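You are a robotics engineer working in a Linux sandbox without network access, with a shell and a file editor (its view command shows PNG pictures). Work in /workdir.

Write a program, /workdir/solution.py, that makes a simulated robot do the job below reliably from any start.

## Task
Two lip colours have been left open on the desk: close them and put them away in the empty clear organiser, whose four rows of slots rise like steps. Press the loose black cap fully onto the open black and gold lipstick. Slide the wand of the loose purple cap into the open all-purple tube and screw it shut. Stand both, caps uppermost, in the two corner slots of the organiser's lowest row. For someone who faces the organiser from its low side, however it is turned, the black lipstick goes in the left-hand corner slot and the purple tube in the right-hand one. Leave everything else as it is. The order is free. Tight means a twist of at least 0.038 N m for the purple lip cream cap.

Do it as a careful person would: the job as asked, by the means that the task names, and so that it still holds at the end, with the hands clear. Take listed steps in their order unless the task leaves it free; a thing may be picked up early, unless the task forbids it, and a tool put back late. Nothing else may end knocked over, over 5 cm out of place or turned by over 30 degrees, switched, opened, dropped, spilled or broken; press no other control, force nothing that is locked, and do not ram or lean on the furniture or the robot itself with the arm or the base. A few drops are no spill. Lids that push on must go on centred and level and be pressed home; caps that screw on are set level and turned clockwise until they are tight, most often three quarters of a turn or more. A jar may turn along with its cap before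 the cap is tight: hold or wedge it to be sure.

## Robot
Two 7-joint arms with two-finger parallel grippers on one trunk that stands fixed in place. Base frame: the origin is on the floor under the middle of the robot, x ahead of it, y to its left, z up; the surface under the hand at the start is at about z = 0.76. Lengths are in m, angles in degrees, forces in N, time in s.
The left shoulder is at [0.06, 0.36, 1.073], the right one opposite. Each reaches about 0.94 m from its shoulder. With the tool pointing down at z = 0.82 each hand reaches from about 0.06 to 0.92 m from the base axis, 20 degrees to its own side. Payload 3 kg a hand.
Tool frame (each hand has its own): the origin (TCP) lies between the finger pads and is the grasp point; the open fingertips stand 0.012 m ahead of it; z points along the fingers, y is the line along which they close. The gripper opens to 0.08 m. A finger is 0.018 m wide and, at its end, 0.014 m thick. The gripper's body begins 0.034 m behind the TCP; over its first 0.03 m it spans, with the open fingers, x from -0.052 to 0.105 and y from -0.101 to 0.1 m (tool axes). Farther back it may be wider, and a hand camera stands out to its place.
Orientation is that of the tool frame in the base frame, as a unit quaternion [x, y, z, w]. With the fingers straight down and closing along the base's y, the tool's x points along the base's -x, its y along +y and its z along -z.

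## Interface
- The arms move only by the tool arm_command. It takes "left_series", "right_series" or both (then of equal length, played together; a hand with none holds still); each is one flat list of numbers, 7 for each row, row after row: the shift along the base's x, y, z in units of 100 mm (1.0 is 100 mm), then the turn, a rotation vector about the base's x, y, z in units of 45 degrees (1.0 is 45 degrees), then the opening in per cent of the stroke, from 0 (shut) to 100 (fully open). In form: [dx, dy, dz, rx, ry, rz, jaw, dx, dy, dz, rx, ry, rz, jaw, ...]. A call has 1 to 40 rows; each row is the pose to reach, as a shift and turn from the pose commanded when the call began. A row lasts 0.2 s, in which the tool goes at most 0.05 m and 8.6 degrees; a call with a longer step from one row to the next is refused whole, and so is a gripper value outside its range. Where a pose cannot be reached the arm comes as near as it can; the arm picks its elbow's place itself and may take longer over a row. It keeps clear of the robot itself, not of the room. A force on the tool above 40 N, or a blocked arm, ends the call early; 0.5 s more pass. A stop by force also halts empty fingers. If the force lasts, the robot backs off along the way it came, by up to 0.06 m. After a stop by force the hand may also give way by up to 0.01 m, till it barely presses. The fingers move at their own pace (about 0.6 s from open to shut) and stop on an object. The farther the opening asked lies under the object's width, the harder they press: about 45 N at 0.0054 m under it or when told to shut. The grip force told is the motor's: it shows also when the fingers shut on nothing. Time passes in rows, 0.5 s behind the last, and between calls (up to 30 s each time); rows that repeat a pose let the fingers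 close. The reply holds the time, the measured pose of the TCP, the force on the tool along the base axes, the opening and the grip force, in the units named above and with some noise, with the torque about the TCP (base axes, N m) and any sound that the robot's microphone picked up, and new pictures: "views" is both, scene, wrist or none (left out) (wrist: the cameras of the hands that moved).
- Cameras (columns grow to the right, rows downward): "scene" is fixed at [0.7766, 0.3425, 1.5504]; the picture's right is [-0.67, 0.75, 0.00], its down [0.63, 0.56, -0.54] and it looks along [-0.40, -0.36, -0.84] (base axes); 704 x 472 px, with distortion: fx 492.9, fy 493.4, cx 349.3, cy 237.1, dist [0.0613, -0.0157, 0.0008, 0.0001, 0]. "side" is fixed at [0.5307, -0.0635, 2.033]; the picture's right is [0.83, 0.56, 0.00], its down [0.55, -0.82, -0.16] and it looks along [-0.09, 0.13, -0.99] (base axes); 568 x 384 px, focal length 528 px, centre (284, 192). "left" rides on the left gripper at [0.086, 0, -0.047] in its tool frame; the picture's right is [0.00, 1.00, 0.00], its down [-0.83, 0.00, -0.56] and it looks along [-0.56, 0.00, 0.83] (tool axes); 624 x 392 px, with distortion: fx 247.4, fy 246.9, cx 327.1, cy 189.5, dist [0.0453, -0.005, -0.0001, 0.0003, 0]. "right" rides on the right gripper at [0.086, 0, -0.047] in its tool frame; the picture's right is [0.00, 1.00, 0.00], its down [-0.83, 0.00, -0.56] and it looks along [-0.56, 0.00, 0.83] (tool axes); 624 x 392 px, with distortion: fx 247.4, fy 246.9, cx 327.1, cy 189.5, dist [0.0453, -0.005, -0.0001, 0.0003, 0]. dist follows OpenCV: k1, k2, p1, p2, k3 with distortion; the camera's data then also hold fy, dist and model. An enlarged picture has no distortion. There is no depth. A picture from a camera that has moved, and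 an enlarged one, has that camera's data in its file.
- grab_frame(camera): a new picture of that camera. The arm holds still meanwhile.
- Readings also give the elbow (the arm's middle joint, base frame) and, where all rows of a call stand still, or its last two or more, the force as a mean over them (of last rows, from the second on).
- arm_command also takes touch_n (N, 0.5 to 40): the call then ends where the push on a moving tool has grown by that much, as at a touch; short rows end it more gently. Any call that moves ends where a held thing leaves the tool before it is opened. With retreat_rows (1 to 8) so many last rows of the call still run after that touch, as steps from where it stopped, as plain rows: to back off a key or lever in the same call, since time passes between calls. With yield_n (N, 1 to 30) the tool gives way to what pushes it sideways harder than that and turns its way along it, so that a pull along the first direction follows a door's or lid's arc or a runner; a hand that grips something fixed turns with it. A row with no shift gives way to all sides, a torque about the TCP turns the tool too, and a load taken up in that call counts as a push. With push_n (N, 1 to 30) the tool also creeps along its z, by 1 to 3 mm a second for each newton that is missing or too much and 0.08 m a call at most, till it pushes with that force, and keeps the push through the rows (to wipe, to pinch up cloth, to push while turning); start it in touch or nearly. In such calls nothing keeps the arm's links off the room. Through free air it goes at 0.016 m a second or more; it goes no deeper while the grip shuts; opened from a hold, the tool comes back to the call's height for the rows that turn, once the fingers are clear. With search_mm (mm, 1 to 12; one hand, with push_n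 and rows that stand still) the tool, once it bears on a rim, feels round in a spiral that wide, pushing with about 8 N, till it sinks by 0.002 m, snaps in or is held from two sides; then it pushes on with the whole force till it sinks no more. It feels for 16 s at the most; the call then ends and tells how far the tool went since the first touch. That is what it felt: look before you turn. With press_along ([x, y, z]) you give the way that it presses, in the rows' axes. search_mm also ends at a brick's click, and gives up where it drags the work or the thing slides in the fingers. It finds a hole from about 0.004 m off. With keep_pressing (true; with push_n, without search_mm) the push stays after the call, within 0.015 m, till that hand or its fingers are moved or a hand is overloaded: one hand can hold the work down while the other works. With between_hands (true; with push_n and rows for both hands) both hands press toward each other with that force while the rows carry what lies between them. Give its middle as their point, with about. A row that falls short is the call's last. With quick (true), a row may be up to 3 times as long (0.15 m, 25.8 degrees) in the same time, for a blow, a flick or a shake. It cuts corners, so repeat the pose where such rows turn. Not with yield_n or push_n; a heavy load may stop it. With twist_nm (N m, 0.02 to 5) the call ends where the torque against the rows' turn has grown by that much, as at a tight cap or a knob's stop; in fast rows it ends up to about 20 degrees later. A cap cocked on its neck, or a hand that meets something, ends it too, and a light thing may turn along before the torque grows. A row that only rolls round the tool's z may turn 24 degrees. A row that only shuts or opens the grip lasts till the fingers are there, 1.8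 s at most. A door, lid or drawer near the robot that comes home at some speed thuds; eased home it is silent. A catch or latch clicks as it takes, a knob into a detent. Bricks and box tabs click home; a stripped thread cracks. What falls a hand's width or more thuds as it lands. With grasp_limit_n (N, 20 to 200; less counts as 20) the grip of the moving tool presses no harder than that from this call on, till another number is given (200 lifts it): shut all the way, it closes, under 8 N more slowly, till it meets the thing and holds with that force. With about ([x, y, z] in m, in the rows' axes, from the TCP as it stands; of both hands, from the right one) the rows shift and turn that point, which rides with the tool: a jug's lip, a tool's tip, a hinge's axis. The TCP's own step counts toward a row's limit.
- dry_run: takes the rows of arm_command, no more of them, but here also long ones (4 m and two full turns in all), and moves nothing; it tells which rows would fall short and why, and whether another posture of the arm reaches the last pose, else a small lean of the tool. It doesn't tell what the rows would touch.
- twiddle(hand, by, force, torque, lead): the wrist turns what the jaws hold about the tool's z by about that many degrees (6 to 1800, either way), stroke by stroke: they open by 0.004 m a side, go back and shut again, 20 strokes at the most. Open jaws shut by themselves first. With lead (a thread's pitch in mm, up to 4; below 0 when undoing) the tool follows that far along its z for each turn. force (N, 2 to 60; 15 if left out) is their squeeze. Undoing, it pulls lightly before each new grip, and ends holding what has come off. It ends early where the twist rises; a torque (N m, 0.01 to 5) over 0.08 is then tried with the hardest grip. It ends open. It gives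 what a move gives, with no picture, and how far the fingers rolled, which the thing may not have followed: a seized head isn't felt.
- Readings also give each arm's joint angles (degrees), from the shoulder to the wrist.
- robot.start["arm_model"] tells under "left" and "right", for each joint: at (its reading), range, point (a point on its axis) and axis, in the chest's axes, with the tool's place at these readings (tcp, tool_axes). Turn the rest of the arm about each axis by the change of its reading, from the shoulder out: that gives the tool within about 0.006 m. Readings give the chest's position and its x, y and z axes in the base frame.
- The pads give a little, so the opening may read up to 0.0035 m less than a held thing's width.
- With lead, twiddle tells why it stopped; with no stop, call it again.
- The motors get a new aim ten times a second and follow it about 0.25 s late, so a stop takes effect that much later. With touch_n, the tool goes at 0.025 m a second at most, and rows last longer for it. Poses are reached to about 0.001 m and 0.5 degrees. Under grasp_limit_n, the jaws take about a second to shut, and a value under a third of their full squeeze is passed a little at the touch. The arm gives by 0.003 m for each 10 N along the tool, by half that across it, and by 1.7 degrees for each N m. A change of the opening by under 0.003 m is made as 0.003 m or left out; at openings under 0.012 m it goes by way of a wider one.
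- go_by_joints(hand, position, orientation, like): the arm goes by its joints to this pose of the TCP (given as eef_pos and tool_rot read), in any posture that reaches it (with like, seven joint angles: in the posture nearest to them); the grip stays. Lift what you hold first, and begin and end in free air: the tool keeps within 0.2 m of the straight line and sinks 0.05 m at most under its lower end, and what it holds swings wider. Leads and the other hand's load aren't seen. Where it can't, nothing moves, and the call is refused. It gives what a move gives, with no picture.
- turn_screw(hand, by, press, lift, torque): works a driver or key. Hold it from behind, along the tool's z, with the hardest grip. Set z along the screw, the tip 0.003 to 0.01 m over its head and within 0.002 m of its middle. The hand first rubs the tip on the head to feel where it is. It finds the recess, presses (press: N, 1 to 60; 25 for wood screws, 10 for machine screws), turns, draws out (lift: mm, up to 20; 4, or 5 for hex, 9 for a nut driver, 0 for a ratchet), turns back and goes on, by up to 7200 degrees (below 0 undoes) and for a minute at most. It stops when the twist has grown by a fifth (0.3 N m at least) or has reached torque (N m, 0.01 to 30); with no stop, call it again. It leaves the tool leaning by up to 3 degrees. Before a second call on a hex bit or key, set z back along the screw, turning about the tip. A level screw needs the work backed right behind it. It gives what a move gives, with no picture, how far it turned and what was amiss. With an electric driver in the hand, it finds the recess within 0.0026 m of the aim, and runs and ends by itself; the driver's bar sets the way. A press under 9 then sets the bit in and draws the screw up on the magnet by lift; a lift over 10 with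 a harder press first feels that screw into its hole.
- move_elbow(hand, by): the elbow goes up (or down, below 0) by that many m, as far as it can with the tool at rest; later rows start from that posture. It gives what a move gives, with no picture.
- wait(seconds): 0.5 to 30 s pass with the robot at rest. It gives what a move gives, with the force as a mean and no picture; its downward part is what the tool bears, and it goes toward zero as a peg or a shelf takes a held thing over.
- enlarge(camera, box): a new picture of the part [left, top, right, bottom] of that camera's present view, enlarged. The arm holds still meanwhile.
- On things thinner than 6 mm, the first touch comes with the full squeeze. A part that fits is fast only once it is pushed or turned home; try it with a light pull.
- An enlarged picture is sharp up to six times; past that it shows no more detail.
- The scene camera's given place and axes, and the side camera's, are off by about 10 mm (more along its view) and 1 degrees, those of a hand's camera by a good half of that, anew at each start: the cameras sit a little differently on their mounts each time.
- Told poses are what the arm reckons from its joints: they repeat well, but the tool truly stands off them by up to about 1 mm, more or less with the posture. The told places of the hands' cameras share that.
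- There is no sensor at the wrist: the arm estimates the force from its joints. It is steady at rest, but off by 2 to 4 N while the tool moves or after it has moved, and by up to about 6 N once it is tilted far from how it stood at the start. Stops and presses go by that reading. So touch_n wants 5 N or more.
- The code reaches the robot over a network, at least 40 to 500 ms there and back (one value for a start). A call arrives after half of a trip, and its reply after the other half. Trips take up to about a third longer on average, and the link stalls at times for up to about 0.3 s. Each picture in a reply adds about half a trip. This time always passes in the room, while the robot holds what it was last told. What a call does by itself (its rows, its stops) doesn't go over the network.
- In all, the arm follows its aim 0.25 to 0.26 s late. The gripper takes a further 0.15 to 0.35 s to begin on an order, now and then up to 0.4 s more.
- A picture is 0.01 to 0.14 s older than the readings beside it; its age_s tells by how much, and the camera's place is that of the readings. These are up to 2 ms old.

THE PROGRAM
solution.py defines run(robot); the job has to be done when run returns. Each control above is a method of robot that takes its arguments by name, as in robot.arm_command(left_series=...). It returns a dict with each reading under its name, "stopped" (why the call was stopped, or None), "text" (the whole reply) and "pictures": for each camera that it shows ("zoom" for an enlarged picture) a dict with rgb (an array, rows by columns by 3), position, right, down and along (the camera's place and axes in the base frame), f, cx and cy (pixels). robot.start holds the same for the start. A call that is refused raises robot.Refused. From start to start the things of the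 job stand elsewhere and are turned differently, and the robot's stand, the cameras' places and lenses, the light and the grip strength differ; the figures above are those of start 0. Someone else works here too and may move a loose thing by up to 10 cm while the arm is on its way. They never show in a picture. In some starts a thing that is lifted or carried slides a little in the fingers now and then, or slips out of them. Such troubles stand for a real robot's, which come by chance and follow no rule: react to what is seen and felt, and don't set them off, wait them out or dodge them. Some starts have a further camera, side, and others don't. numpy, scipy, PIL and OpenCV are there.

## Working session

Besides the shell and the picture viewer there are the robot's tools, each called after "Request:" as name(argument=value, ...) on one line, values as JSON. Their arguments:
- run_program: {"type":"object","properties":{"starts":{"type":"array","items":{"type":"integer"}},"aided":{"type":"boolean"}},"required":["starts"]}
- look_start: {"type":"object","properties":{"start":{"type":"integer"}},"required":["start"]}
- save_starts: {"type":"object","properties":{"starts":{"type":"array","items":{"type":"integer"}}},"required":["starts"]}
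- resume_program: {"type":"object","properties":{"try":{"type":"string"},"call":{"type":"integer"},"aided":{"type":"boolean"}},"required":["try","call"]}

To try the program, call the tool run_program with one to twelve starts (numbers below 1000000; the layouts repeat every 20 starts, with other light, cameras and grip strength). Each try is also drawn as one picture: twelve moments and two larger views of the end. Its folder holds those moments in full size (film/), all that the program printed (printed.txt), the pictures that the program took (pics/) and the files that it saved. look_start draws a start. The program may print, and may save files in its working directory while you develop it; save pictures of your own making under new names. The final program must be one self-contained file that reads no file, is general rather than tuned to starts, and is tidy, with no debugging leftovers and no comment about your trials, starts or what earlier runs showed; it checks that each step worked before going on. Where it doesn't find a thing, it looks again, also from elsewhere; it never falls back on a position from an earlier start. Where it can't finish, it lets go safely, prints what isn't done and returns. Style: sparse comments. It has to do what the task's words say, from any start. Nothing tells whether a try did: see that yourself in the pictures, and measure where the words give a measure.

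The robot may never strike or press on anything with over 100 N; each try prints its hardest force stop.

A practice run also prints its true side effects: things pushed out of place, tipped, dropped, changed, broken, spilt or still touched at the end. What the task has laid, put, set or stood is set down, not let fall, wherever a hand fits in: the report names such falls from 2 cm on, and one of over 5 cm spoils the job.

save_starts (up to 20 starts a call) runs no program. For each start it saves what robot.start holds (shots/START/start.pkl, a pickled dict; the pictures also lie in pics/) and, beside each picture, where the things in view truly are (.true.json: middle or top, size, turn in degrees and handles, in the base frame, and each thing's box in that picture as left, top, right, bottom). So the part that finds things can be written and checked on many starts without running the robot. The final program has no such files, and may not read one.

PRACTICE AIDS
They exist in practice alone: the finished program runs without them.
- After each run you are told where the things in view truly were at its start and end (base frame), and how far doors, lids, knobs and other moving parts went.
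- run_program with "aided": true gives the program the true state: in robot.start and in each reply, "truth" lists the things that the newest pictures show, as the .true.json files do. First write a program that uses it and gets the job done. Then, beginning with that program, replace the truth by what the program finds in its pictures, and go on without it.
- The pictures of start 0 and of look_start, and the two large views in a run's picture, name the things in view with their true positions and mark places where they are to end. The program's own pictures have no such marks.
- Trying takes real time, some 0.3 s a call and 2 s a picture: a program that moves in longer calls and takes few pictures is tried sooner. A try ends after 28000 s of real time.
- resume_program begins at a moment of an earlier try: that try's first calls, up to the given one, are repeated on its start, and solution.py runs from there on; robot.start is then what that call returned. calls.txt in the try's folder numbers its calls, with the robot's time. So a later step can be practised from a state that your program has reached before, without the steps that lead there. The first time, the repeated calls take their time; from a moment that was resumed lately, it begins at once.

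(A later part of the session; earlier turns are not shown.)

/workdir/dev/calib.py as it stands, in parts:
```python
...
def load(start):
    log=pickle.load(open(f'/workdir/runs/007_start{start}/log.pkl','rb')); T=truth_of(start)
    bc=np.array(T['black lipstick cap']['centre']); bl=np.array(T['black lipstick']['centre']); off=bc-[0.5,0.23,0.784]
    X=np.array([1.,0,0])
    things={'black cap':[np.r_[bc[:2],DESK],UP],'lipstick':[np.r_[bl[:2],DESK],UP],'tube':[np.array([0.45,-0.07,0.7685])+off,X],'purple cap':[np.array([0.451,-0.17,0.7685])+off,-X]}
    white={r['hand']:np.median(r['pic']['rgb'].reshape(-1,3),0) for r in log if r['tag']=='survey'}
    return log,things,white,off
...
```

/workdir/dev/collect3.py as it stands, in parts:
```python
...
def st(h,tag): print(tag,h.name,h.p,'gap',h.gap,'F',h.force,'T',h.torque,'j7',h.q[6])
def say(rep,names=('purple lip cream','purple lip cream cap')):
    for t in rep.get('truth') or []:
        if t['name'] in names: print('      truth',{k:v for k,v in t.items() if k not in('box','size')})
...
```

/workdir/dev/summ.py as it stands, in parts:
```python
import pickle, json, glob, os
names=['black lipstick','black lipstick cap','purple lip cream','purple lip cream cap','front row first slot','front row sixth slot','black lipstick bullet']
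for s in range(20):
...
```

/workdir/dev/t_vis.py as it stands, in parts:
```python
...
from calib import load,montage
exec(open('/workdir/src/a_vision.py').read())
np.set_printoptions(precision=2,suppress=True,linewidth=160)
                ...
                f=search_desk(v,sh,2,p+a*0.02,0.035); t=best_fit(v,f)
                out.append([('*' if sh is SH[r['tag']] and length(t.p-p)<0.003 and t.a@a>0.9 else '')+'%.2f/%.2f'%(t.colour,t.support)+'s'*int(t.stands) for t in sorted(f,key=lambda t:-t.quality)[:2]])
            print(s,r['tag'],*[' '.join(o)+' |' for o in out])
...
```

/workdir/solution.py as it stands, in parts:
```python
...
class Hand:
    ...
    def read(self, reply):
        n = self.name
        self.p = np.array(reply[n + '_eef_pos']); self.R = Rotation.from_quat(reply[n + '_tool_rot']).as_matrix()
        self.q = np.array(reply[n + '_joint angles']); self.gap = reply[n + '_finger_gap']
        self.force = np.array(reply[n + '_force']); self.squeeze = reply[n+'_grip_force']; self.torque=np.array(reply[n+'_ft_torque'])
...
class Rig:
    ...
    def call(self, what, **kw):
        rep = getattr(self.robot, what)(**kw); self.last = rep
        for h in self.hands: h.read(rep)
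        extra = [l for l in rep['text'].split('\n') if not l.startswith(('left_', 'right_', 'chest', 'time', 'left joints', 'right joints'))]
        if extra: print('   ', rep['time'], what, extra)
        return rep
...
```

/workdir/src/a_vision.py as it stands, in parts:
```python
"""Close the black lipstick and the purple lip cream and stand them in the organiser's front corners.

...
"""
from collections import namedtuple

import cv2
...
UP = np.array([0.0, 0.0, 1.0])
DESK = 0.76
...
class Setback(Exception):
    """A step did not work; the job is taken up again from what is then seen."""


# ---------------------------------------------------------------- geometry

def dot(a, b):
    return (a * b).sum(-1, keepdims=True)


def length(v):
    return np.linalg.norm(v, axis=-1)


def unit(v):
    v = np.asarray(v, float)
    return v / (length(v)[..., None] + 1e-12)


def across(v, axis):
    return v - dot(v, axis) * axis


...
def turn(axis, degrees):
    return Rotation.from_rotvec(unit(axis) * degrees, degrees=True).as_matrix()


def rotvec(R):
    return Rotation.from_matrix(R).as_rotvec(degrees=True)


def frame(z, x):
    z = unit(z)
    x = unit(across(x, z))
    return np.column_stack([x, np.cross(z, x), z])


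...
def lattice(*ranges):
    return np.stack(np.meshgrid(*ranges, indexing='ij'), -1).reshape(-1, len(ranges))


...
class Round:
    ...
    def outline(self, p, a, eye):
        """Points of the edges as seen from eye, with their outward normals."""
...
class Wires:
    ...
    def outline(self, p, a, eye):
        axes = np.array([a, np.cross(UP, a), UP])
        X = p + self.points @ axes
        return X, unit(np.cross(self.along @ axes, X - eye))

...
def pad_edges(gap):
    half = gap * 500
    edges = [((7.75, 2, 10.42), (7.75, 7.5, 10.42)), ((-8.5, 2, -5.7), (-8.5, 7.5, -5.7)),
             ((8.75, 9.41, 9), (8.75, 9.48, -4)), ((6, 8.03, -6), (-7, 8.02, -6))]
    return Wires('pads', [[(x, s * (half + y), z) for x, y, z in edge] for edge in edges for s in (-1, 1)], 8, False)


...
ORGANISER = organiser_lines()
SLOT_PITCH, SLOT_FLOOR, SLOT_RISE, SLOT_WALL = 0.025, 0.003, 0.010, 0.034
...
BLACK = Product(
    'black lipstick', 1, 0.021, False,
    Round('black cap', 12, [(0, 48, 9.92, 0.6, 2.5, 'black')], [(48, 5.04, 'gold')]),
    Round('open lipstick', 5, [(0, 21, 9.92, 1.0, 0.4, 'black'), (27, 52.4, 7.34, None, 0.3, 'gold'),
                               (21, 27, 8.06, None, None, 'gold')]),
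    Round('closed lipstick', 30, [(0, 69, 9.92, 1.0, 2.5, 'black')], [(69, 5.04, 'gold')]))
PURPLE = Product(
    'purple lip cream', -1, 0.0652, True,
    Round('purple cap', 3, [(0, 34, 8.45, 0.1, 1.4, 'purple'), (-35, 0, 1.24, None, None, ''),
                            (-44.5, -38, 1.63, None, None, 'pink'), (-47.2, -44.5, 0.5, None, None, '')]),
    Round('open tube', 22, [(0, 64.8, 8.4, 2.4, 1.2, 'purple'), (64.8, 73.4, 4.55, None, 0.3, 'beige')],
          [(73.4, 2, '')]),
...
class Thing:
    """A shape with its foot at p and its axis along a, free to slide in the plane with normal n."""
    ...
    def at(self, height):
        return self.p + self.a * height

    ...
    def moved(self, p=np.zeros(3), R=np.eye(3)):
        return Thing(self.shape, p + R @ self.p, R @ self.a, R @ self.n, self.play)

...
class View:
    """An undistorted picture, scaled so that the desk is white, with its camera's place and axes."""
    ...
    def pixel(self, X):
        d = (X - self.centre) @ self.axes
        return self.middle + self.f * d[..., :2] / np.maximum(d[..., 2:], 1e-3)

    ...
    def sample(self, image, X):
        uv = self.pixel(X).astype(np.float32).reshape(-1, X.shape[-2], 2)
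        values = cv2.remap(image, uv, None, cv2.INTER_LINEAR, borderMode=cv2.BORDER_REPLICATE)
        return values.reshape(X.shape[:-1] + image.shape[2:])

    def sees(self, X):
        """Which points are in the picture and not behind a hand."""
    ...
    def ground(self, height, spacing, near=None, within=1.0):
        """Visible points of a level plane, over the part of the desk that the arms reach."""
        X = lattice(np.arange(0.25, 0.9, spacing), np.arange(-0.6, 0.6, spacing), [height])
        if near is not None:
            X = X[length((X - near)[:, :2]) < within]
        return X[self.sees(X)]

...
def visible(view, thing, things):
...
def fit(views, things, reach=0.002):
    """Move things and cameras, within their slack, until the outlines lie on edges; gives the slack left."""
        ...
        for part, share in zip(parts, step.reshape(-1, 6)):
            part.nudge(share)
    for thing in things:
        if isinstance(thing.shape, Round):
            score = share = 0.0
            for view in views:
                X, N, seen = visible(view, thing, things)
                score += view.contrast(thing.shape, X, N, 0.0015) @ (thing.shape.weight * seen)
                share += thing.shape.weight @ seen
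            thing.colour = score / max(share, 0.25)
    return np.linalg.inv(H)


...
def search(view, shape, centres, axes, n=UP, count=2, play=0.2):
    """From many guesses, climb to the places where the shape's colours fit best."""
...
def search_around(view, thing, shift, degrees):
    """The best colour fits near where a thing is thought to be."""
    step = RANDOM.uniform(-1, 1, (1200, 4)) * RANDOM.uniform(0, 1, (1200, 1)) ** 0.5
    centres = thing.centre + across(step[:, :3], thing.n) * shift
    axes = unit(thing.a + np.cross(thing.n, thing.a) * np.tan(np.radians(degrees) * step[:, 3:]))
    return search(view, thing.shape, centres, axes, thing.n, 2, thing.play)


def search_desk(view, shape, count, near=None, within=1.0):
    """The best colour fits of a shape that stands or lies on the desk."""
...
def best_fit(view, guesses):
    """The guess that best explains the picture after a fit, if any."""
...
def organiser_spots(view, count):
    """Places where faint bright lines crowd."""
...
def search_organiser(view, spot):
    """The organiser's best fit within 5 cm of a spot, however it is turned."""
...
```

```bash
cd /workdir && python3 - <<'EOF'
s=open('src/a_vision.py').read()
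s=s.replace("""                share += thing.shape.weight @ seen
""","""                share += thing.shape.weight @ (seen + 0.4 * ~view.sees(X))
""")
open('src/a_vision.py','w').write(s)
EOF
cat > src/b_robot.py <<'EOF'


# ---------------------------------------------------------------- robot

CAMERA_AT = np.array([0.086, 0.0, -0.0475])
CAMERA_AXES = np.array([[0.0, -0.8269, -0.5623], [1.0, 0.0, 0.0], [0.0, -0.5623, 0.8269]])
AJAR, WIDE = 0.036, 0.08


def tool_down(yaw=0.0, lean=0.0):
    """Fingers down and camera toward the robot; a positive lean points the fingers toward the camera's side."""
    return turn(UP, yaw) @ turn([0, 1, 0], lean) @ np.diag([-1.0, 1.0, -1.0])


def hand_boxes(gap):
    """Fingers, body, wrist and camera as boxes in the tool frame."""
    finger = np.array([[(-9, 0.5, -6), (9, 14, 12)], [(-10, 8, -20), (10, 22, -2)], [(-11, 14, -34), (11, 32, -14)]])
    finger = finger + [0, gap * 500, 0]
    body = [[(-30, -102, -100), (30, 102, -34)], [(-52, -17, -87), (-28, 17, -51)],
            [(-45, -45, -250), (45, 45, -100)], [(30, -15, -70), (105, 15, -36)]]
    return np.concatenate([finger, np.sort(finger * [1, -1, 1], 1), body]) / 1000


def clearance(p, R, things):
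    """The least distance between a hand at this pose and the things."""
    balls = np.concatenate([thing.balls() for thing in things] + [[[0, 0, 0, 0]]])
    local, boxes = (balls[:, :3] - p) @ R, hand_boxes(AJAR)[:, :, None]
    return (length(np.maximum(boxes[:, 0] - local, local - boxes[:, 1]).clip(0)) - balls[:, 3]).min()


class Arm:
    """The kinematics of one arm."""

    def __init__(self, start, name):
        model, chest = start['arm_model'][name], np.array(start['chest position'])
        self.q0, self.limits = np.array(model['at']), np.array(model['range'])
        self.points, self.axes = np.array(model['point']) + chest, unit(model['axis'])
        self.p0, self.R0 = np.array(model['tcp']) + chest, Rotation.from_matrix(np.transpose(model['tool_axes'])).as_matrix()

    def forward(self, q):
        turns = Rotation.from_rotvec(self.axes * (q - self.q0)[:, None], degrees=True).as_matrix()
        R, t, points, axes = np.eye(3), np.zeros(3), [], []
        for Q, point, axis in zip(turns, self.points, self.axes):
            points.append(R @ point + t)
            axes.append(R @ axis)
            t, R = t + R @ (point - Q @ point), R @ Q
        return R @ self.p0 + t, R @ self.R0, np.array(points), np.array(axes)

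    def solve(self, p, R, like):
        """Joint angles for a pose, and the degrees left to the nearest limit (below 0 if out of reach)."""
        q, (low, high) = np.array(like, float), self.limits.T
        for k in range(30):
            p1, R1, points, axes = self.forward(q)
            J = np.vstack([np.cross(axes, p1 - points).T, 0.3 * axes.T])
            error = np.r_[p - p1, 0.3 * np.radians(rotvec(R @ R1.T))]
            inverse = J.T @ np.linalg.inv(J @ J.T + 1e-4 * np.eye(6))
            ease = -0.3 * ((2 * q - low - high) / (high - low)) ** 5 * (k < 22)
            step = inverse @ error + (np.eye(7) - inverse @ J) @ ease
            q = np.clip(q + np.degrees(step) * min(1.0, 0.3 / (np.abs(step).max() + 1e-9)), low, high)
        return q, np.minimum(q - low, high - q).min() if length(error) < 0.001 else -1.0

    def posture(self, p, R):
        return max((self.solve(p, R, [10, 20, 10, 120, 0, 80, roll]) for roll in (-160, -45, 70)), key=lambda s: s[1])

    def reaches(self, p, R):
        spare = 0.015 * unit(across(p - self.points[0], UP))
        return all(self.posture(p + spare - back * R[:, 2], R)[1] > 5 for back in (0, 0.06))

    def follows(self, q, path):
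        for p, R in path:
            q, room = self.solve(p, R, q)
            if room < 8:
                return False
        return True


class Hand:
    """One gripper with its camera; load is what it holds, in the tool frame."""

    def __init__(self, rig, name, side):
        start = rig.robot.start
        self.rig, self.name, self.side = rig, name, side
        self.arm, self.lens = Arm(start, name), start['pictures'][name]
        self.mount, self.mount_axes, self.white = CAMERA_AT, CAMERA_AXES, None
        self.load, self.opening = None, WIDE
        self.read(start)

    def read(self, reply):
        self.p, self.q, self.force = (np.array(reply[f'{self.name}_{key}']) for key in ('eef_pos', 'joint angles', 'force'))
        self.R = Rotation.from_quat(reply[f'{self.name}_tool_rot']).as_matrix()
        self.gap = reply[f'{self.name}_finger_gap']

    @property
    def held(self):
        return self.load and self.load.moved(self.p, self.R)

    def holds(self, shape):
        return self.load is not None and self.load.shape is shape

    def keep(self, thing):
        """Note where a thing sits between the pads."""
        load = thing.moved(-self.R.T @ self.p, self.R.T)
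        self.load = Thing(thing.shape, load.p * [1, 0, 1], load.a * [1, 0, 1], np.array([0.0, 1.0, 0.0]), 0.4)

    def is_at(self, p, R, within=0.003):
        return length(self.p - p) < within and length(rotvec(R @ self.R.T)) < 2

    def shift(self, by, twist=(0, 0, 0), speed=0.2, hold=0, **options):
        rows = min(int(max(length(by) / speed, length(np.array(twist)) / 40) / 0.2) + 1, 40 - hold)
        share = np.minimum(np.arange(1, rows + hold + 1) / rows, 1)
        series = np.c_[np.outer(share, by) * 10, np.outer(share, twist) / 45, np.full(len(share), self.opening / WIDE * 100)]
        reply = self.rig.call('arm_command', **{f'{self.name}_series': series.ravel().tolist()}, **options)
        if reply['stopped']:
            raise Setback(f'the {self.name} hand was stopped: {reply["stopped"]}')

    def move(self, p, R=None, **options):
        self.shift(p - self.p, (0, 0, 0) if R is None else rotvec(R @ self.R.T), **options)

    def settle(self, p, R):
        """Come to rest at a nearby pose, exactly."""
        for _ in range(3):
            self.move(p, R, speed=0.05, hold=1)
            if self.is_at(p, R, 0.0003):
                return

    def creep(self, p, R=None):
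        self.move(p, R, speed=0.02, touch_n=8)

    def feed(self, way, distance, step, limit, gauge=None):
        """Go straight in small steps until the gauging hand feels this force; gives the way gone, and whether it did."""
        gauge, start, trim, asked, rest, bears = gauge or self, self.p, np.zeros(3), 0.0, None, False
        while not bears and (self.p - start) @ way < distance and asked < distance + 0.02:
            before, trim = trim, np.clip(trim + 0.7 * across(start - self.p, way), -0.0008, 0.0008)
            self.shift(way * step + trim - before)
            asked += step
            rest = gauge.force if rest is None else rest
            bears = abs((gauge.force - rest) @ way) > limit
        gone = (self.p - start) @ way
        if asked - gone > 0.002:
            self.shift(way * (gone - asked + 0.001), speed=0.02)
        return gone, bears

    def open(self, opening=AJAR):
        self.load = None
        if opening != self.opening:
            self.opening = opening
            self.shift(np.zeros(3), hold=1)

    def grip(self, thing):
        self.opening = 0.0
        self.shift(np.zeros(3), hold=1)
        if abs(self.gap - 2 * thing.shape.radius) > 0.0035:
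            raise Setback(f'the {self.name} hand missed the {thing.shape.name}')
        self.keep(thing)

    def back_off(self, distance=0.06):
        way = self.held.a if self.load else -self.R[:, 2]
        self.shift(distance * (way if way @ self.R[:, 2] < 0 else UP), speed=0.06)

    def hang(self, R):
        """How far below the TCP the hand and its load reach."""
        lowest = (hand_boxes(WIDE) * R[2]).min(1).sum(1).min()
        if self.load:
            balls = self.load.moved(R=R).balls()
            lowest = min(lowest, (balls[:, 2] - balls[:, 3]).min())
        return -lowest

    def travel(self, p, R):
        """Go up, across and down to a pose in free air."""
        if self.is_at(p, R):
            return
        shares = np.linspace(0, 1, 7)
        turns = Rotation.from_rotvec(np.outer(shares, rotvec(R @ self.R.T)), degrees=True).as_matrix() @ self.R
        height = self.rig.skyline() + 0.015 + max(map(self.hang, turns))
        here, there = (np.r_[x[:2], max(x[2], height)] for x in (self.p, p))
        if here[2] > self.p[2] + 0.002:
            self.move(here)
        if self.arm.follows(self.q, zip(here + np.outer(shares, there - here), turns)):
            self.move(there, R)
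        if not self.is_at(there, R, 0.01):
            self.move(self.p + UP * 0.05)
            self.swing(there + UP * 0.05, R)
        self.move(p, R, speed=0.12, hold=1)
        if not self.is_at(p, R):
            raise Setback(f'the {self.name} arm did not get where it should')

    def swing(self, p, R):
        """Go by the joints, by way of a high neutral pose if there is no direct way."""
        def go(p, R):
            self.rig.call('go_by_joints', hand=self.name, position=p.tolist(), like=self.arm.posture(p, R)[0].tolist(),
                          orientation=Rotation.from_matrix(R).as_quat().tolist())

        try:
            go(p, R)
        except Refusal:
            go(np.array([0.5, 0.22 * self.side, 1.06]), tool_down(0, 20))
            go(p, R)

    def park(self):
        self.travel(np.array([0.5, 0.33 * self.side, 0.95]), tool_down())

    def picture(self, balls=None, margin=0.008):
        """An undistorted picture of the whole view, or enlarged to show these balls."""
        size = np.array(self.lens['rgb'].shape[1::-1])
        middle, half = size / 2, size / 2
        if balls is not None:
            d = ((balls[:, :3] - self.p) @ self.R - self.mount) @ self.mount_axes
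            depth, extent = np.maximum(d[:, 2:], 0.03), balls[:, 3:] + margin
            low, high = (self.lens['f'] * (d[:, :2] + s * extent) / depth for s in (-1, 1))
            low, high = low.min(0), high.max(0)
            half = size * np.clip(((high - low) / size).max() * 0.53, 1 / 12, 0.5)
            middle = np.clip((low + high) * 0.51 + [self.lens['cx'], self.lens['cy']], half, size - half)
        box = np.r_[middle - half, middle + half].round().astype(int).tolist()
        picture = self.rig.call('enlarge', camera=self.name, box=box)['pictures']['zoom']
        axes = np.column_stack([picture[key] for key in ('right', 'down', 'along')])
        self.R = Rotation.from_matrix(axes @ CAMERA_AXES.T).as_matrix()
        return picture

    def look(self, balls=None, margin=0.008):
        picture = self.picture(balls, margin)
        screens = [(hand.p, hand.R, hand_boxes(hand.gap)[:-1 if hand is self else None]) for hand in self.rig.hands]
        return View(picture, self.white, self.p + self.R @ self.mount, self.R @ self.mount_axes, screens)

    def calibrate(self):
        """Over the desk: take its colour as white, and find how the camera sits from where it sees the pads."""
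        self.white = np.median(self.picture()['rgb'].reshape(-1, 3), 0)
        doubt = np.diag([0.006] * 3 + [0.008] * 3) ** 2
        for opening in (0.02, 0.06):
            self.open(opening)
            view = View(self.picture(np.array([[*self.p, 0.025]])), self.white, self.mount, self.mount_axes, [])
            pads = Thing(pad_edges(self.gap), [0, 0, 0], [1, 0, 0])
            view.doubt, pads.slack = doubt, lambda: 1e-14 * np.eye(6)
            if opening == 0.02:
                X, N = pads.shape.outline(pads.p, pads.a, self.mount)
                N *= 0.0015 * np.sign(dot(N, X - np.sign(X) * [0, self.gap / 2 + 0.005, 0] - [0, 0, 0.003]))
                steps = np.arange(-0.02, 0.0201, 0.0015)
                shifts, grey = lattice(steps, steps, steps[::2])[:, None], view.grey.clip(0, 0.8)
                score = (view.sample(grey, X + N - shifts) - view.sample(grey, X - N - shifts)).mean(1)
                view.centre = self.mount + shifts[score.argmax(), 0]
            doubt = fit([view], [pads], 0.0015)[:6, :6]
            self.mount, self.mount_axes = view.centre, view.axes
        self.open(WIDE)


class Rig:
    """Both hands, and what is known to be on the desk."""

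    def __init__(self, robot):
        self.robot, self.known, self.heard = robot, {}, ''
        self.hands = self.left, self.right = Hand(self, 'left', 1), Hand(self, 'right', -1)

    def call(self, control, **arguments):
        try:
            reply = getattr(self.robot, control)(**arguments)
        except self.robot.Refused as refusal:
            raise Refusal(f'{control} was refused: {refusal}') from None
        self.heard += ''.join(re.findall(r'heard:.*', reply['text']))
        if 'left_eef_pos' in reply:
            for hand in self.hands:
                hand.read(reply)
            for hand in self.hands:
                if hand.load and hand.gap < hand.load.shape.radius:
                    name, hand.load = hand.load.shape.name, None
                    raise Setback(f'the {name} slipped out of the {hand.name} hand')
        return reply

    def skyline(self):
        return max([DESK + 0.065] + [thing.balls()[:, 2].max() for thing in self.known.values()])

    def make_way(self, hand):
        """Park the other hand."""
        (self.right if hand is self.left else self.left).park()
EOF
cat > src/c_job.py <<'EOF'


# ---------------------------------------------------------------- the job

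# Where the right hand presents things to the left: the point it grips, the thing's axis, and its own side of it.
STAGE = np.array([0.49, 0.0, 0.94])
STAGE_AXIS = unit([0.383, 0.663, 0.643])
STAGE_OUT = turn(STAGE_AXIS, 45) @ unit(across(UP, STAGE_AXIS))
YAWS = sorted(range(-165, 181, 15), key=abs)
# Places to look from: side, position and lean.
LOOKOUTS = [(1, (0.52, 0.20, 1.02), 40), (-1, (0.52, -0.20, 1.02), 40), (-1, (0.62, -0.02, 1.02), 5),
            (1, (0.62, 0.22, 1.02), 10), (-1, (0.62, -0.28, 1.02), 10), (1, (0.45, 0.0, 1.0), 30),
            (1, (0.48, 0.42, 1.02), 25), (-1, (0.48, -0.42, 1.02), 25)]
ORGANISER_LOOKOUTS = [(-1, (0.62, -0.02, 1.02), 5), (1, (0.62, 0.12, 1.02), 5), (-1, (0.66, -0.12, 1.02), 12),
                      (1, (0.52, 0.05, 1.02), 10)]


def slanted(point, axis, out):
    """A grip on a thing's side, tipped by 30 degrees so that the thing's top end stays free."""
    c, s = np.cos(np.radians(30)), np.sin(np.radians(30))
    return point + 0.0078 * out, frame(s * axis - c * out, c * axis + s * out)


def slanted_grips(thing):
    return [slanted(thing.at(thing.shape.grip), thing.a, UP)]


def top_grips(thing):
    return [(thing.at(thing.shape.top - 0.007), tool_down(yaw)) for yaw in YAWS]


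def plain_grips(thing):
    return [(thing.centre + UP * 0.0055, frame(-UP, sign * thing.a)) for sign in (1, -1)]


def carrying(load, foot, elevation=90):
    """Hand poses that put a load's foot at a point, with its axis raised by this angle."""
    lean = (np.degrees(np.arctan2(load.a[2], load.a[0])) + elevation + 90) % 180 - 90
    return [(foot - R @ load.p, R) for R in (tool_down(yaw, lean) for yaw in YAWS)]


def aligned(hand, foot, axis):
    """The pose nearest to the present one that puts the load's foot here and its axis along this one."""
    R = Rotation.align_vectors([axis], [hand.held.a])[0].as_matrix() @ hand.R
    return foot - R @ hand.load.p, R


class Job(Rig):
    """The left hand carries caps and closed products by their tops; the right picks up what lies and holds it."""

    def __init__(self, robot):
        super().__init__(robot)
        self.joined = set()

    # ---- seeing

    def prepare(self):
        for hand in self.hands:
            if hand.white is None:
                hand.travel(np.array(LOOKOUTS[hand.side < 0][1]), tool_down(0, 40))
                hand.calibrate()

    def lookouts(self, places):
        """Bring one hand after another to where it overlooks the desk, empty hands first."""
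        places = [(self.hands[side < 0], np.array(p), tool_down(0, lean)) for side, p, lean in places]
        for hand, p, R in sorted(places, key=lambda place: (place[0].load is not None, not place[0].is_at(*place[1:]))):
            if abs(p[1]) < 0.15 or min(hand.side * h.side * h.p[1] * hand.side for h in self.hands) < 0.15:
                self.make_way(hand)
            if hand.load is None:
                hand.open(WIDE)
            hand.travel(p, R)
            yield hand, hand.look()

    def scan(self, hand, view, shapes):
        """Enlarge what looks like these shapes, and note those that bear it out."""
        for shape in shapes:
            for guess in sorted(search_desk(view, shape, 3), key=lambda thing: -thing.colour)[:3]:
                best = self.known.get(shape)
                if guess.colour < 0.3 or (best and best.quality > 0.55):
                    break
                close = hand.look(np.array([[*guess.centre, shape.top - shape.low]]), 0)
                thing = best_fit(close, search_desk(close, shape, 3, guess.centre, 0.025))
                if thing and thing.quality > (best.quality if best else 0.4):
                    self.known[shape] = thing

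    def locate(self, product):
        """Find the parts that no hand holds or, once they may have been joined, the whole."""
        parts = [shape for shape in (product.cap, product.body) if not any(hand.holds(shape) for hand in self.hands)]
        if product.whole in self.known or all(shape in self.known for shape in parts):
            return
        shapes = parts + [product.whole] * (product.name in self.joined and len(parts) == 2)
        own_side_first = sorted(LOOKOUTS[:2], key=lambda place: -place[0] * product.corner)
        for hand, view in self.lookouts(own_side_first + LOOKOUTS[2:]):
            self.scan(hand, view, [shape for shape in shapes if shape not in self.known or shape is product.whole])
            if all(shape in self.known for shape in parts):
                self.known.pop(product.whole, None)
                return
        if product.whole not in self.known:
            raise Setback('not found: ' + ', '.join(shape.name for shape in parts if shape not in self.known))
        for shape in parts:
            self.known.pop(shape, None)

    def locate_organiser(self):
        if ORGANISER in self.known:
            return
        for hand, view in self.lookouts(ORGANISER_LOOKOUTS):
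            for spot in organiser_spots(view, 3):
                for _ in range(2):
                    close = hand.look(np.array([[*(spot + UP * 0.03), 0.12]]), 0)
                    found = search_organiser(close, spot)
                    if found is None or found.support < 0.6:
                        break
                    if found.support > 0.85 and length(found.p - spot) < 0.02:
                        self.known[ORGANISER] = found
                        return
                    spot = found.p
        raise Setback('not found: organiser')

    def refresh(self, hand, shape):
        """Look again at a thing on the desk; it is forgotten if it is no longer about there."""
        thing = self.known.pop(shape)
        view = hand.look(thing.balls(), 0.015)
        if shape is ORGANISER:
            found, least = thing, 0.7
            thing.colour = 1.0
            best_fit(view, [thing])
        else:
            found, least = best_fit(view, [thing.moved()] + search_around(view, thing, 0.012, 15)), 0.3
        if found.quality < least:
            raise Setback(f'the {shape.name} is not where it was')
        self.known[shape] = found
        return found

    def check_load(self, hand):
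        """See how the load sits in the fingers now."""
        held = hand.held
        view = hand.look(held.balls(), 0.012)
        found = best_fit(view, [held] + search_around(view, hand.held, 0.012, 25))
        if found.quality < 0.25:
            self.lay_down(hand)
            raise Setback(f'the {held.shape.name} sat badly in the {hand.name} hand')
        hand.keep(found)

    def measure(self, things, margin=0.006):
        """Fit things as the left hand sees them; the right one looks too while it holds one of them."""
        balls = np.concatenate([thing.balls() for thing in things])
        views = [self.left.look(balls, margin)]
        if self.right.holds(things[-1].shape):
            views.append(self.right.look(balls, margin))
            views[1].doubt *= 25
            things[-1].give = 0.0015
        fit(views, things, 0.003)
        for thing in things:
            if thing.quality < 0.2:
                raise Setback(f'the {thing.shape.name} was not seen where it should be')
        return things

    # ---- handling

    def choose(self, hand, poses, besides=None):
        """The first of these poses that the arm reaches, those well clear of other things first."""
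        others = [thing for shape, thing in self.known.items() if shape is not besides]
        rooms = [min(clearance(p, R, others), 0.012) for p, R in poses]
        for room, pose in sorted(zip(rooms, poses), key=lambda pair: -pair[0]):
            if room > 0.002 and hand.arm.reaches(*pose):
                return pose

    def grasp(self, hand, shape, grips):
        if hand.load:
            self.lay_down(hand)
        pose = self.choose(hand, grips(self.known[shape]), shape)
        if pose is None:
            raise Setback(f'the {hand.name} hand cannot get at the {shape.name}')
        self.make_way(hand)
        hand.open()
        p, R = pose
        hand.travel(p - 0.075 * R[:, 2], R)
        for back in (0.024, 0.0):
            thing = self.refresh(hand, shape)
            p, R = min(grips(thing), key=lambda pose: length(rotvec(pose[1] @ hand.R.T)))
            if back:
                hand.move(p - back * R[:, 2], R, speed=0.08, hold=1)
        hand.settle(p - 0.02 * R[:, 2], R)
        hand.creep(p, R)
        hand.grip(self.known.pop(shape))

    def free_spot(self, view):
        """A bare place in the middle of the desk, away from the known things."""
        spots = view.ground(DESK, 0.02, np.array([0.5, -0.05, DESK]), 0.17)
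        if len(spots) == 0:
            raise Setback('no free place is in view')
        patch = lattice(np.arange(-0.08, 0.081, 0.008), np.arange(-0.04, 0.041, 0.008), [0])
        score = 10 * view.sample(view.maps['plain'], spots[:, None] + patch).mean(1) - length(spots - [0.5, -0.05, DESK])
        for thing in self.known.values():
            score -= 5 * (0.11 - length((spots[:, None] - thing.balls()[:, :3])[..., :2]).min(1)).clip(0)
        return spots[score.argmax()]

    def lay_down(self, hand):
        """Set the load down gently at a free place: standing if it is held by its top and can stand."""
        _, view = next(self.lookouts([(hand.side, (0.55, 0.04 * hand.side - 0.05, 1.02), 25)]))
        spot, load = self.free_spot(view), hand.load
        elevation = 0 if load.a[2] > -0.7 else 152 if load.shape.low < 0 else 90
        pose = self.choose(hand, carrying(load, spot, elevation))
        if pose is None:
            raise Setback(f'no place to set the {load.shape.name} down')
        R = pose[1]
        p = spot - (R @ load.at((load.shape.low + load.shape.top) / 2)) * [1, 1, 0] + UP * (hand.hang(R) + 0.012)
        hand.travel(p + UP * 0.03, R)
        hand.move(p, R, speed=0.04)
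        hand.feed(-UP, 0.025, 0.001, 4)
        hand.open()
        hand.back_off()

    def present(self, shape):
        """The right hand takes up a lying thing and holds it out, top end toward the left hand."""
        right = self.right
        if not right.holds(shape):
            if self.choose(right, slanted_grips(self.known[shape]), shape) is None:
                hands = [hand for hand in (right, self.left) if self.choose(hand, plain_grips(self.known[shape]), shape)]
                self.grasp((hands + [right])[0], shape, plain_grips)
                self.lay_down(hands[0])
                raise Setback(f'the {shape.name} had to be moved to a free place first')
            self.grasp(right, shape, slanted_grips)
        stage = slanted(STAGE, STAGE_AXIS, STAGE_OUT)
        if not right.is_at(*stage, 0.02):
            self.make_way(right)
            right.travel(*stage)
        self.check_load(right)

    def embrace(self, side, tilt=0, look=True):
        """Bring the open left hand round the top of what the right holds, its camera toward this side."""
        def pose(thing, back):
            return thing.at(thing.shape.top - 0.003 + back), frame(-thing.a, side) @ turn([0, 1, 0], tilt)

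        left, thing = self.left, self.right.held
        if look:
            if left.load:
                self.lay_down(left)
                raise Setback('the left hand had to be emptied first')
            left.open()
            if length(left.p - thing.at(thing.shape.top)) > 0.07:
                left.travel(*pose(thing, 0.09))
            left.move(*pose(thing, 0.035), speed=0.08, hold=1)
            thing, = self.measure([thing])
            left.settle(*pose(thing, 0.02))
            left.creep(*pose(thing, 0))
        left.settle(*pose(thing, 0))
        return thing

    def take_over(self, tilt=0):
        thing = self.embrace(-STAGE_OUT, tilt)
        self.left.grip(thing)
        self.right.open()
        self.right.back_off(0.05)
        self.left.back_off(0.03)

    def line_up(self, product, body, height):
        """Put the cap on the body's axis, its rim at this height above the body's foot."""
        left = self.left
        for _ in range(4):
            cap, body = self.measure([left.held, body.moved()])
            left.keep(cap)
            # The pads hold the load in their plane only roughly, so what was seen counts.
            left.load = cap.moved(-left.R.T @ left.p, left.R.T)
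            miss = max(length(across(cap.at(h) - body.p, body.a)) for h in (cap.shape.low, 0.0, 0.02))
            left.settle(*aligned(left, body.at(height), body.a))
            if miss < 0.0007:
                break
        return body

    def press(self):
        """Press the held cap home on what is under it."""
        self.heard = ''
        gauge = self.right if self.right.load else self.left
        _, bears = self.left.feed(-self.left.held.a, 0.016, 0.001, 24, gauge)
        if not (bears or 'snap' in self.heard):
            raise Setback('the cap met nothing to press on')

    def join(self, product):
        """Put the cap, which the left hand holds, onto the body."""
        left, right, shape = self.left, self.right, product.body
        clear = shape.top - product.cap.low
        if right.holds(shape):
            body = right.held
            R = frame(-body.a, np.cross(STAGE_OUT, body.a))
            left.travel(body.at(clear + 0.03) - R @ left.load.p, R)
        else:
            self.make_way(left)
            pose = self.choose(left, carrying(left.load, self.known[shape].at(product.seat)), shape)
            if pose is None:
                raise Setback(f'the left hand cannot get at the {shape.name}')
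            left.travel(pose[0] + UP * (clear + 0.018 - product.seat), pose[1])
            body = self.refresh(left, shape)
        self.check_load(left)
        left.settle(*aligned(left, body.at(clear + 0.008), body.a))
        body = self.line_up(product, body, clear + 0.004)
        self.joined.add(product.name)
        gauge, limit = (right, 3) if right.load else (left, 6)
        if left.feed(-body.a, 0.009, 0.001, limit, gauge)[1]:
            raise Setback(f'the {product.cap.name} met the rim of the {shape.name}')
        if product.screws:
            left.creep(*aligned(left, body.at(shape.top + 0.003), body.a))
            body = self.line_up(product, body, shape.top + 0.002)
            left.feed(-body.a, shape.top + 0.002 - product.seat, 0.001, 4, right)
            left.open()
        else:
            left.creep(*aligned(left, body.at(product.seat + 0.009), body.a))
            self.press()
            if (left.held.p - body.p) @ body.a > product.seat + 0.003:
                raise Setback(f'the {product.cap.name} did not go home')
        self.known.pop(shape, None)
        whole = Thing(product.whole, body.p, body.a)
        if right.load and not product.screws:
            right.open()
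            right.back_off(0.05)
        (right if product.screws else left).keep(whole)
        if product.screws:
            self.screw(product, False)

    def screw(self, product, approach):
        """Turn the cap until the twist stops it at once, then see that no gap is left."""
        self.embrace(np.cross(STAGE_OUT, STAGE_AXIS), look=approach)
        for _ in range(5):
            text = self.call('twiddle', hand='left', by=360, force=20, torque=0.08, lead=2)['text']
            rolled = re.search(r'fingers rolled: *(-?[\d.]+)', text)
            tight = 'twist' in text and rolled is not None and abs(float(rolled[1])) < 15
            if tight:
                break
        self.left.opening = self.left.gap
        self.left.open()
        self.left.back_off(0.035)
        whole = self.right.held
        cap, body = (Thing(shape, whole.at(h), whole.a, whole.n) for shape, h in ((product.cap, product.seat), (product.body, 0)))
        if not tight:
            raise Setback(f'the {product.cap.name} did not come tight')

    def slot(self, product):
        organiser = self.known[ORGANISER]
        return organiser.at(-1.5 * SLOT_PITCH) + np.cross(UP, organiser.a) * 2.5 * SLOT_PITCH * product.corner + UP * SLOT_FLOOR

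    def tilt_for(self, product):
        """The least tilt of the left hand's grip with which it reaches the slot."""
        top = self.slot(product) + UP * product.whole.top
        for tilt in (0, -15, -28):
            if any(self.left.arm.reaches(top + UP * 0.02, tool_down(yaw, tilt)) for yaw in (0, -30)):
                break
        return tilt

    def put_away(self, product):
        left, hover = self.left, UP * (SLOT_WALL + 0.012)
        self.locate_organiser()
        self.make_way(left)
        pose = self.choose(left, carrying(left.load, self.slot(product)), ORGANISER)
        if pose is None:
            raise Setback(f'the left hand cannot get at the slot of the {product.name}')
        left.travel(pose[0] + hover, pose[1])
        for _ in range(3):
            self.check_load(left)
            self.refresh(left, ORGANISER)
            slot = self.slot(product)
            p, R = aligned(left, slot + hover, UP)
            there = left.is_at(p, R)
            left.settle(p, R)
            if there:
                break
        left.creep(p - UP * 0.008, R)
        if left.feed(-UP, 0.02, 0.002, 6)[1]:
            raise Setback(f'the {product.name} met a wall of the slot')
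        left.creep(p - hover + UP * 0.006, R)
        if not left.feed(-UP, 0.016, 0.001, 4)[1]:
            raise Setback(f'the {product.name} met no floor')
        left.open()
        self.known[product.whole] = Thing(product.whole, slot, UP, play=4)
        left.shift(UP * 0.05, speed=0.06, hold=1)

    # ---- the whole job

    def in_place(self, product):
        whole = self.known.get(product.whole)
        return bool(whole and whole.stands and length((whole.p - self.slot(product))[:2]) < 0.008)

    def finish(self, product):
        left, right = self.hands
        self.prepare()
        if not (left.holds(product.whole) or right.holds(product.whole)):
            self.locate(product)
        self.locate_organiser()
        if self.in_place(product):
            return
        whole = right.held if right.holds(product.whole) else self.known.get(product.whole)
        if whole is None and not left.holds(product.whole):
            if not left.holds(product.cap):
                if self.known[product.cap].stands:
                    self.grasp(left, product.cap, top_grips)
                else:
                    self.present(product.cap)
                    self.take_over()
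            if right.holds(product.body) or product.screws or not self.known[product.body].stands:
                self.present(product.body)
            self.join(product)
        elif whole and whole.stands:
            self.grasp(left, product.whole, top_grips)
            if not product.screws:
                self.press()
        elif whole:
            self.present(product.whole)
            if product.screws:
                self.screw(product, True)
        if right.holds(product.whole):
            self.take_over(self.tilt_for(product))
        self.put_away(product)
        self.refresh(left, product.whole)
        if not self.in_place(product):
            raise Setback(f'the {product.name} is not in its slot')

    def recover(self):
        """Draw both hands back from whatever they are at."""
        for hand in self.hands:
            with suppress(Setback):
                if hand.load is None:
                    hand.open(max(hand.opening, AJAR))
                if hand is self.left or hand.load is None:
                    hand.back_off()

    def complete(self, product):
        for _ in range(10):
            try:
                self.finish(product)
                return True
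            except Setback as setback:
                print(f'{product.name}: {setback}')
                self.recover()
        for hand in self.hands:
            with suppress(Setback):
                if hand.load:
                    self.lay_down(hand)
        return False


def run(robot):
    job = Job(robot)
    undone = [product.name for product in (BLACK, PURPLE) if not job.complete(product)]
    for hand in job.hands:
        with suppress(Setback):
            hand.park()
    print('Not done: ' + ', '.join(undone) if undone else 'Both are closed and stand in their slots.')
EOF
python3 - <<'EOF'
s=open('/workdir/src/a_vision.py').read()
s=s.replace("from collections import namedtuple\n","import re\nfrom collections import namedtuple\nfrom contextlib import suppress\n")
s=s.replace('''is then seen."""

''','''is then seen."""


class Refusal(Setback):
    """The robot refused a call, and nothing moved."""

''',1)
open('/workdir/src/a_vision.py','w').write(s)
import numpy as np, sys
exec(open('/workdir/dev/motion0.py').read()); exec(open('/workdir/dev/collect3.py').read())
print(stage(-1))
exec(s+open('/workdir/src/b_robot.py').read()+open('/workdir/src/c_job.py').read()); print(STAGE_AXIS,STAGE_OUT)
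EOF
```

```text
(array([0.48, 0.  , 0.94]), array([0.38302222, 0.66341395, 0.64278761]), array([ 0.3851127 , -0.7471788 ,  0.54167522]))
[0.38305612 0.66309715 0.64309422] [ 0.38482104 -0.74746094  0.54149322]
```

```bash
cd /workdir && python3 - <<'EOF'
s=open('src/c_job.py').read()
s=s.replace("if self.right.holds(things[-1].shape):","if self.right.load:")
s=s.replace("""        whole = self.right.held
        cap, body = (Thing(shape, whole.at(h), whole.a, whole.n) for shape, h in ((product.cap, product.seat), (product.body, 0)))
        if not tight:
""","""        whole = self.right.held
        cap, body = (Thing(shape, whole.at(h), whole.a, whole.n) for shape, h in ((product.cap, product.seat), (product.body, 0)))
        cap.give = 0.0015
        self.measure([cap, body])
        if not tight or (cap.p - body.p) @ body.a > product.seat + 0.0015:
""")
s=s.replace("min(hand.side * h.side * h.p[1] * hand.side for h in self.hands) < 0.15","min(h.side * h.p[1] for h in self.hands) < 0.15")
open('src/c_job.py','w').write(s)
EOF
cat > dev/hooks.py <<'EOF'


# ======== dev hooks
import os, pickle, time, traceback, json
np.set_printoptions(precision=2, suppress=True, linewidth=200)
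_log = open('dev.log', 'w', buffering=1); os.makedirs('v', exist_ok=True)
_S = dict(n=0, pending=[], t=0, calls=0, job=None, truth={}, raw=[])
def L(*a): print('%6.1f c%d' % (_S['t'], _S['calls']), *a, file=_log)
def _mm(v): return np.round(np.array(v) * 1000, 1)
def _desc(t): return '%s p%s a%s q%.2f/%.2f' % (t.shape.name, _mm(t.p), t.a.round(3).tolist(), t.colour, t.support)
def _flush(keep):
    while len(_S['pending']) > keep:
        v = _S['pending'].pop(0)
        im = np.clip(v.rgb[..., ::-1] * 140, 0, 255).astype(np.uint8).copy(); txt = v.tag
        for t in v.drawn:
            X, N, ok = visible(v, t, v.drawn); txt += ' %.2f/%.2f' % (t.colour, t.support)
            for uv, o in zip(v.pixel(X), ok): cv2.circle(im, tuple(np.clip(uv * 16, -1e6, 1e6).astype(int).tolist()), 20, (0, 255, 0) if o else (0, 0, 255), -1, cv2.LINE_AA, 4)
        cv2.putText(im, txt, (4, 24), 0, 0.8, (0, 255, 255), 2); cv2.imwrite('v/%03d.jpg' % v.n, im)
_look = Hand.look
def look(self, *a, **k):
    _flush(1); v = _look(self, *a, **k); v.n = _S['n']; _S['n'] += 1
    v.tag = '%d %s %s' % (v.n, self.name[0], traceback.extract_stack()[-2].name); v.drawn = []; _S['pending'].append(v); L('look', v.tag)
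    pickle.dump(dict(rgb=v.rgb.astype(np.float16), f=v.f, middle=v.middle, centre=v.centre, axes=v.axes, screens=v.screens, truth=_S['truth'].copy()), open('v/%03d.pkl' % v.n, 'wb'))
    return v
Hand.look = look
_fit, _best = fit, best_fit
def fit(views, things, reach=0.002):
    r = _fit(views, things, reach)
    for v in views: v.drawn = [t.moved() for t in things]
    for v in views:
        for d, t in zip(v.drawn, things): d.colour, d.support = t.colour, t.support
    if traceback.extract_stack()[-2].name != 'best_fit': L('  fit', *[_desc(t) for t in things])
    return r
def best_fit(view, guesses):
    b = _best(view, guesses)
    if b: view.drawn = [b]; L('  best', _desc(b), 'others', ['%.2f' % g.quality for g in guesses])
    return b
_call = Rig.call
_NAMES = ('black lipstick', 'black lipstick cap', 'purple lip cream', 'purple lip cream cap', 'front row first slot', 'front row sixth slot')
class _Robot:
    def __init__(self, r): self.r = r; self.start = r.start; self.Refused = r.Refused
    def __getattr__(self, name):
        def f(**k):
            _S['calls'] += 1
            try: rep = getattr(self.r, name)(**k)
            except self.r.Refused as e: L('REFUSED', name, e); raise
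            _S['t'] = rep.get('time', _S['t'])
            if name == 'enlarge':
                for t in rep.get('truth') or []:
                    if t['name'] in _NAMES:
                        d = (t.get('centre') or t.get('top'), t.get('yaw'), t.get('tilt'))
                        if _S['truth'].get(t['name']) != d: L('  truth', t['name'], d)
                        _S['truth'][t['name']] = d
            else:
                extra = [l for l in rep['text'].split('\n') if not l.startswith(('left_', 'right_', 'chest', 'time', 'left joints', 'right joints'))]
                h = 'left' if 'left_series' in k or k.get('hand') == 'left' else 'right'
                who = '<'.join(f.name for f in traceback.extract_stack()[-3:-9:-1] if f.name not in ('shift', 'w', 'call', 'finish', 'complete', 'run'))
                L('   .', name if name != 'arm_command' else len(k[h + '_series']) // 7, h[0], _mm(rep[h + '_eef_pos']), 'g', rep[h + '_finger_gap'], 'Fl', rep['left_force'], 'Fr', rep['right_force'], 'j7', rep[h + '_joint angles'][6], who, *extra)
            return rep
        return f
def _wrap(cls, name, res=False):
    f = getattr(cls, name)
    def w(self, *a, **k):
        if not res: L('>>', name, *[getattr(x, 'name', '') for x in a])
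        r = f(self, *a, **k)
        if res: L('<<', name, r)
        return r
    setattr(cls, name, w)
for _n in ('locate', 'locate_organiser', 'grasp', 'lay_down', 'present', 'take_over', 'line_up', 'press', 'join', 'screw', 'put_away', 'recover'): _wrap(Job, _n)
_wrap(Hand, 'feed', True); _wrap(Job, 'tilt_for', True)
_keep = Hand.keep
def keep(self, thing): _keep(self, thing); L('  keep', self.name, _desc(self.load))
Hand.keep = keep
_print = print
def print(*a, **k):
    if 'file' not in k: L('PRINT', *a); a = ('%.0f' % _S['t'],) + a
    _print(*a, **k)
_run = run
def run(robot):
    try: _run(_Robot(robot))
    except Exception: L(traceback.format_exc()); raise
    finally: _flush(0)
EOF
cat > dev/build.sh <<'EOF'
#!/bin/bash
cd /workdir; cat src/a_vision.py src/b_robot.py src/c_job.py > solution.py
[ "$1" = final ] || cat dev/hooks.py >> solution.py
[ -n "$2" ] && cat "$2" >> solution.py
python3 -m py_compile solution.py && rm -rf __pycache__ && wc solution.py
EOF
cat > dev/sv.py <<'EOF'
import sys,glob,cv2,numpy as np
run=sys.argv[1]; ids=[]
for a in sys.argv[2].split(','):
    x=[int(i) for i in a.split('-')]; ids+=list(range(x[0],x[-1]+1))
cols=int(sys.argv[3]) if len(sys.argv)>3 else 5; sc=float(sys.argv[4]) if len(sys.argv)>4 else 0.5
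ims=[im for im in (cv2.imread(f'/workdir/runs/{run}/v/{i:03d}.jpg') for i in ids) if im is not None]
M=np.zeros(((len(ims)+cols-1)//cols*392,cols*624,3),np.uint8)
for k,im in enumerate(ims):
    y,x=divmod(k,cols); im=im[:392,:624]; M[y*392:y*392+im.shape[0],x*624:x*624+im.shape[1]]=im
cv2.imwrite('/workdir/pics/a.png',cv2.resize(M,None,fx=sc,fy=sc,interpolation=cv2.INTER_AREA))
EOF
chmod +x dev/build.sh; dev/build.sh; df -h /workdir | tail -1
```

```text
 1273  7151 59047 solution.py
/dev/vda        252G  1.9G   80G   3% /
```

Request:
run_program(starts=[1], aided=true)

```text
start 1: the program ran to its end; ended at 393 s after 394 calls; force stops 0; side effects: none; picture: runs/013_start1/film.png
truly, at the start (base frame, m): black lipstick middle [0.548, 0.164, 0.773], turned -66.0 degrees; front row first slot top [0.603, 0.043, 0.763], turned -90.0 degrees; purple lip cream middle [0.437, -0.12, 0.768], turned -90.0 degrees; front row sixth slot top [0.603, -0.082, 0.763], turned -90.0 degrees; highlighter middle [0.644, 0.252, 0.767], turned 92.0 degrees; black lipstick sleeve middle [0.548, 0.164, 0.8], turned to -0.0 degrees (shut 0.0, open 360.0); highlighter middle [0.65, 0.226, 0.767], turned 87.0 degrees; black lipstick bullet middle [0.548, 0.164, 0.799], slid to -0.0 (shut 0.0, open 0.011); sponge middle [0.57, 0.37, 0.773]; green highlighter cap middle [0.69, 0.253, 0.767], turned 92.0 degrees; highlighter middle [0.656, 0.2, 0.767], turned 82.0 degrees; pink highlighter cap middle [0.696, 0.223, 0.767], turned 87.0 degrees; yellow highlighter cap middle [0.701, 0.193, 0.767], turned 82.0 degrees; small white dish middle [0.73, 0.37, 0.775], turned -90.0 degrees; black lipstick cap middle [0.45, 0.18, 0.784], turned -90.0 degrees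; white earphone case lid middle [0.8, 0.175, 0.781], turned to -0.0 degrees (shut 0.0, open 115.0)
truly, at the end (base frame, m): black lipstick middle [0.602, 0.042, 0.776], turned -67.0 degrees; front row first slot top [0.602, 0.042, 0.763], turned -90.0 degrees; purple lip cream middle [0.603, -0.084, 0.8], turned 46.0 degrees; front row sixth slot top [0.603, -0.083, 0.763], turned -90.0 degrees; sponge middle [0.57, 0.37, 0.773]; highlighter middle [0.644, 0.252, 0.767], turned 92.0 degrees; pink-cap lip gloss cap middle [0.684, -0.34, 0.767], turned 86.0 degrees; flower-cap lip gloss cap middle [0.65, -0.427, 0.767], turned 16.0 degrees; highlighter middle [0.65, 0.226, 0.767], turned 87.0 degrees; frosted-cap lip tint cap middle [0.703, -0.358, 0.769], turned 86.0 degrees; short pink black-cap lip gloss cap middle [0.698, -0.322, 0.768], turned 83.0 degrees; long red black-cap lip gloss cap middle [0.715, -0.308, 0.768], turned 83.0 degrees; highlighter middle [0.656, 0.2, 0.767], turned 82.0 degrees; coral and pink lip tint middle [0.67, -0.435, 0.768], turned -161.0 degrees; crusted white lip tint cap middle [0.711, -0.284, 0.766], turned 82.0 degrees; flower-cap lip gloss middle [0.656, -0.448, 0.767], turned 16.0 degrees
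truly, parts that move: black lipstick sleeve turns from 0 (shut) to 360 (open) degrees: -0 at the start, -0 to -0 on the way, -0 at the end; black lipstick bullet slides from 0 (shut) to 11 (open) mm: -0 at the start, -0 to -0 on the way, -0 at the end; white earphone case lid turns from 0 (shut) to 115 (open) degrees: -0 at the start, -0 to -0 on the way, -0 at the end
59 black lipstick: the black cap met the rim of the open lipstick
81 black lipstick: the black cap met the rim of the open lipstick
106 black lipstick: the black cap met the rim of the open lipstick
250 purple lip cream: the purple cap met the rim of the open tube
392 Both are closed and stand in their slots.
```

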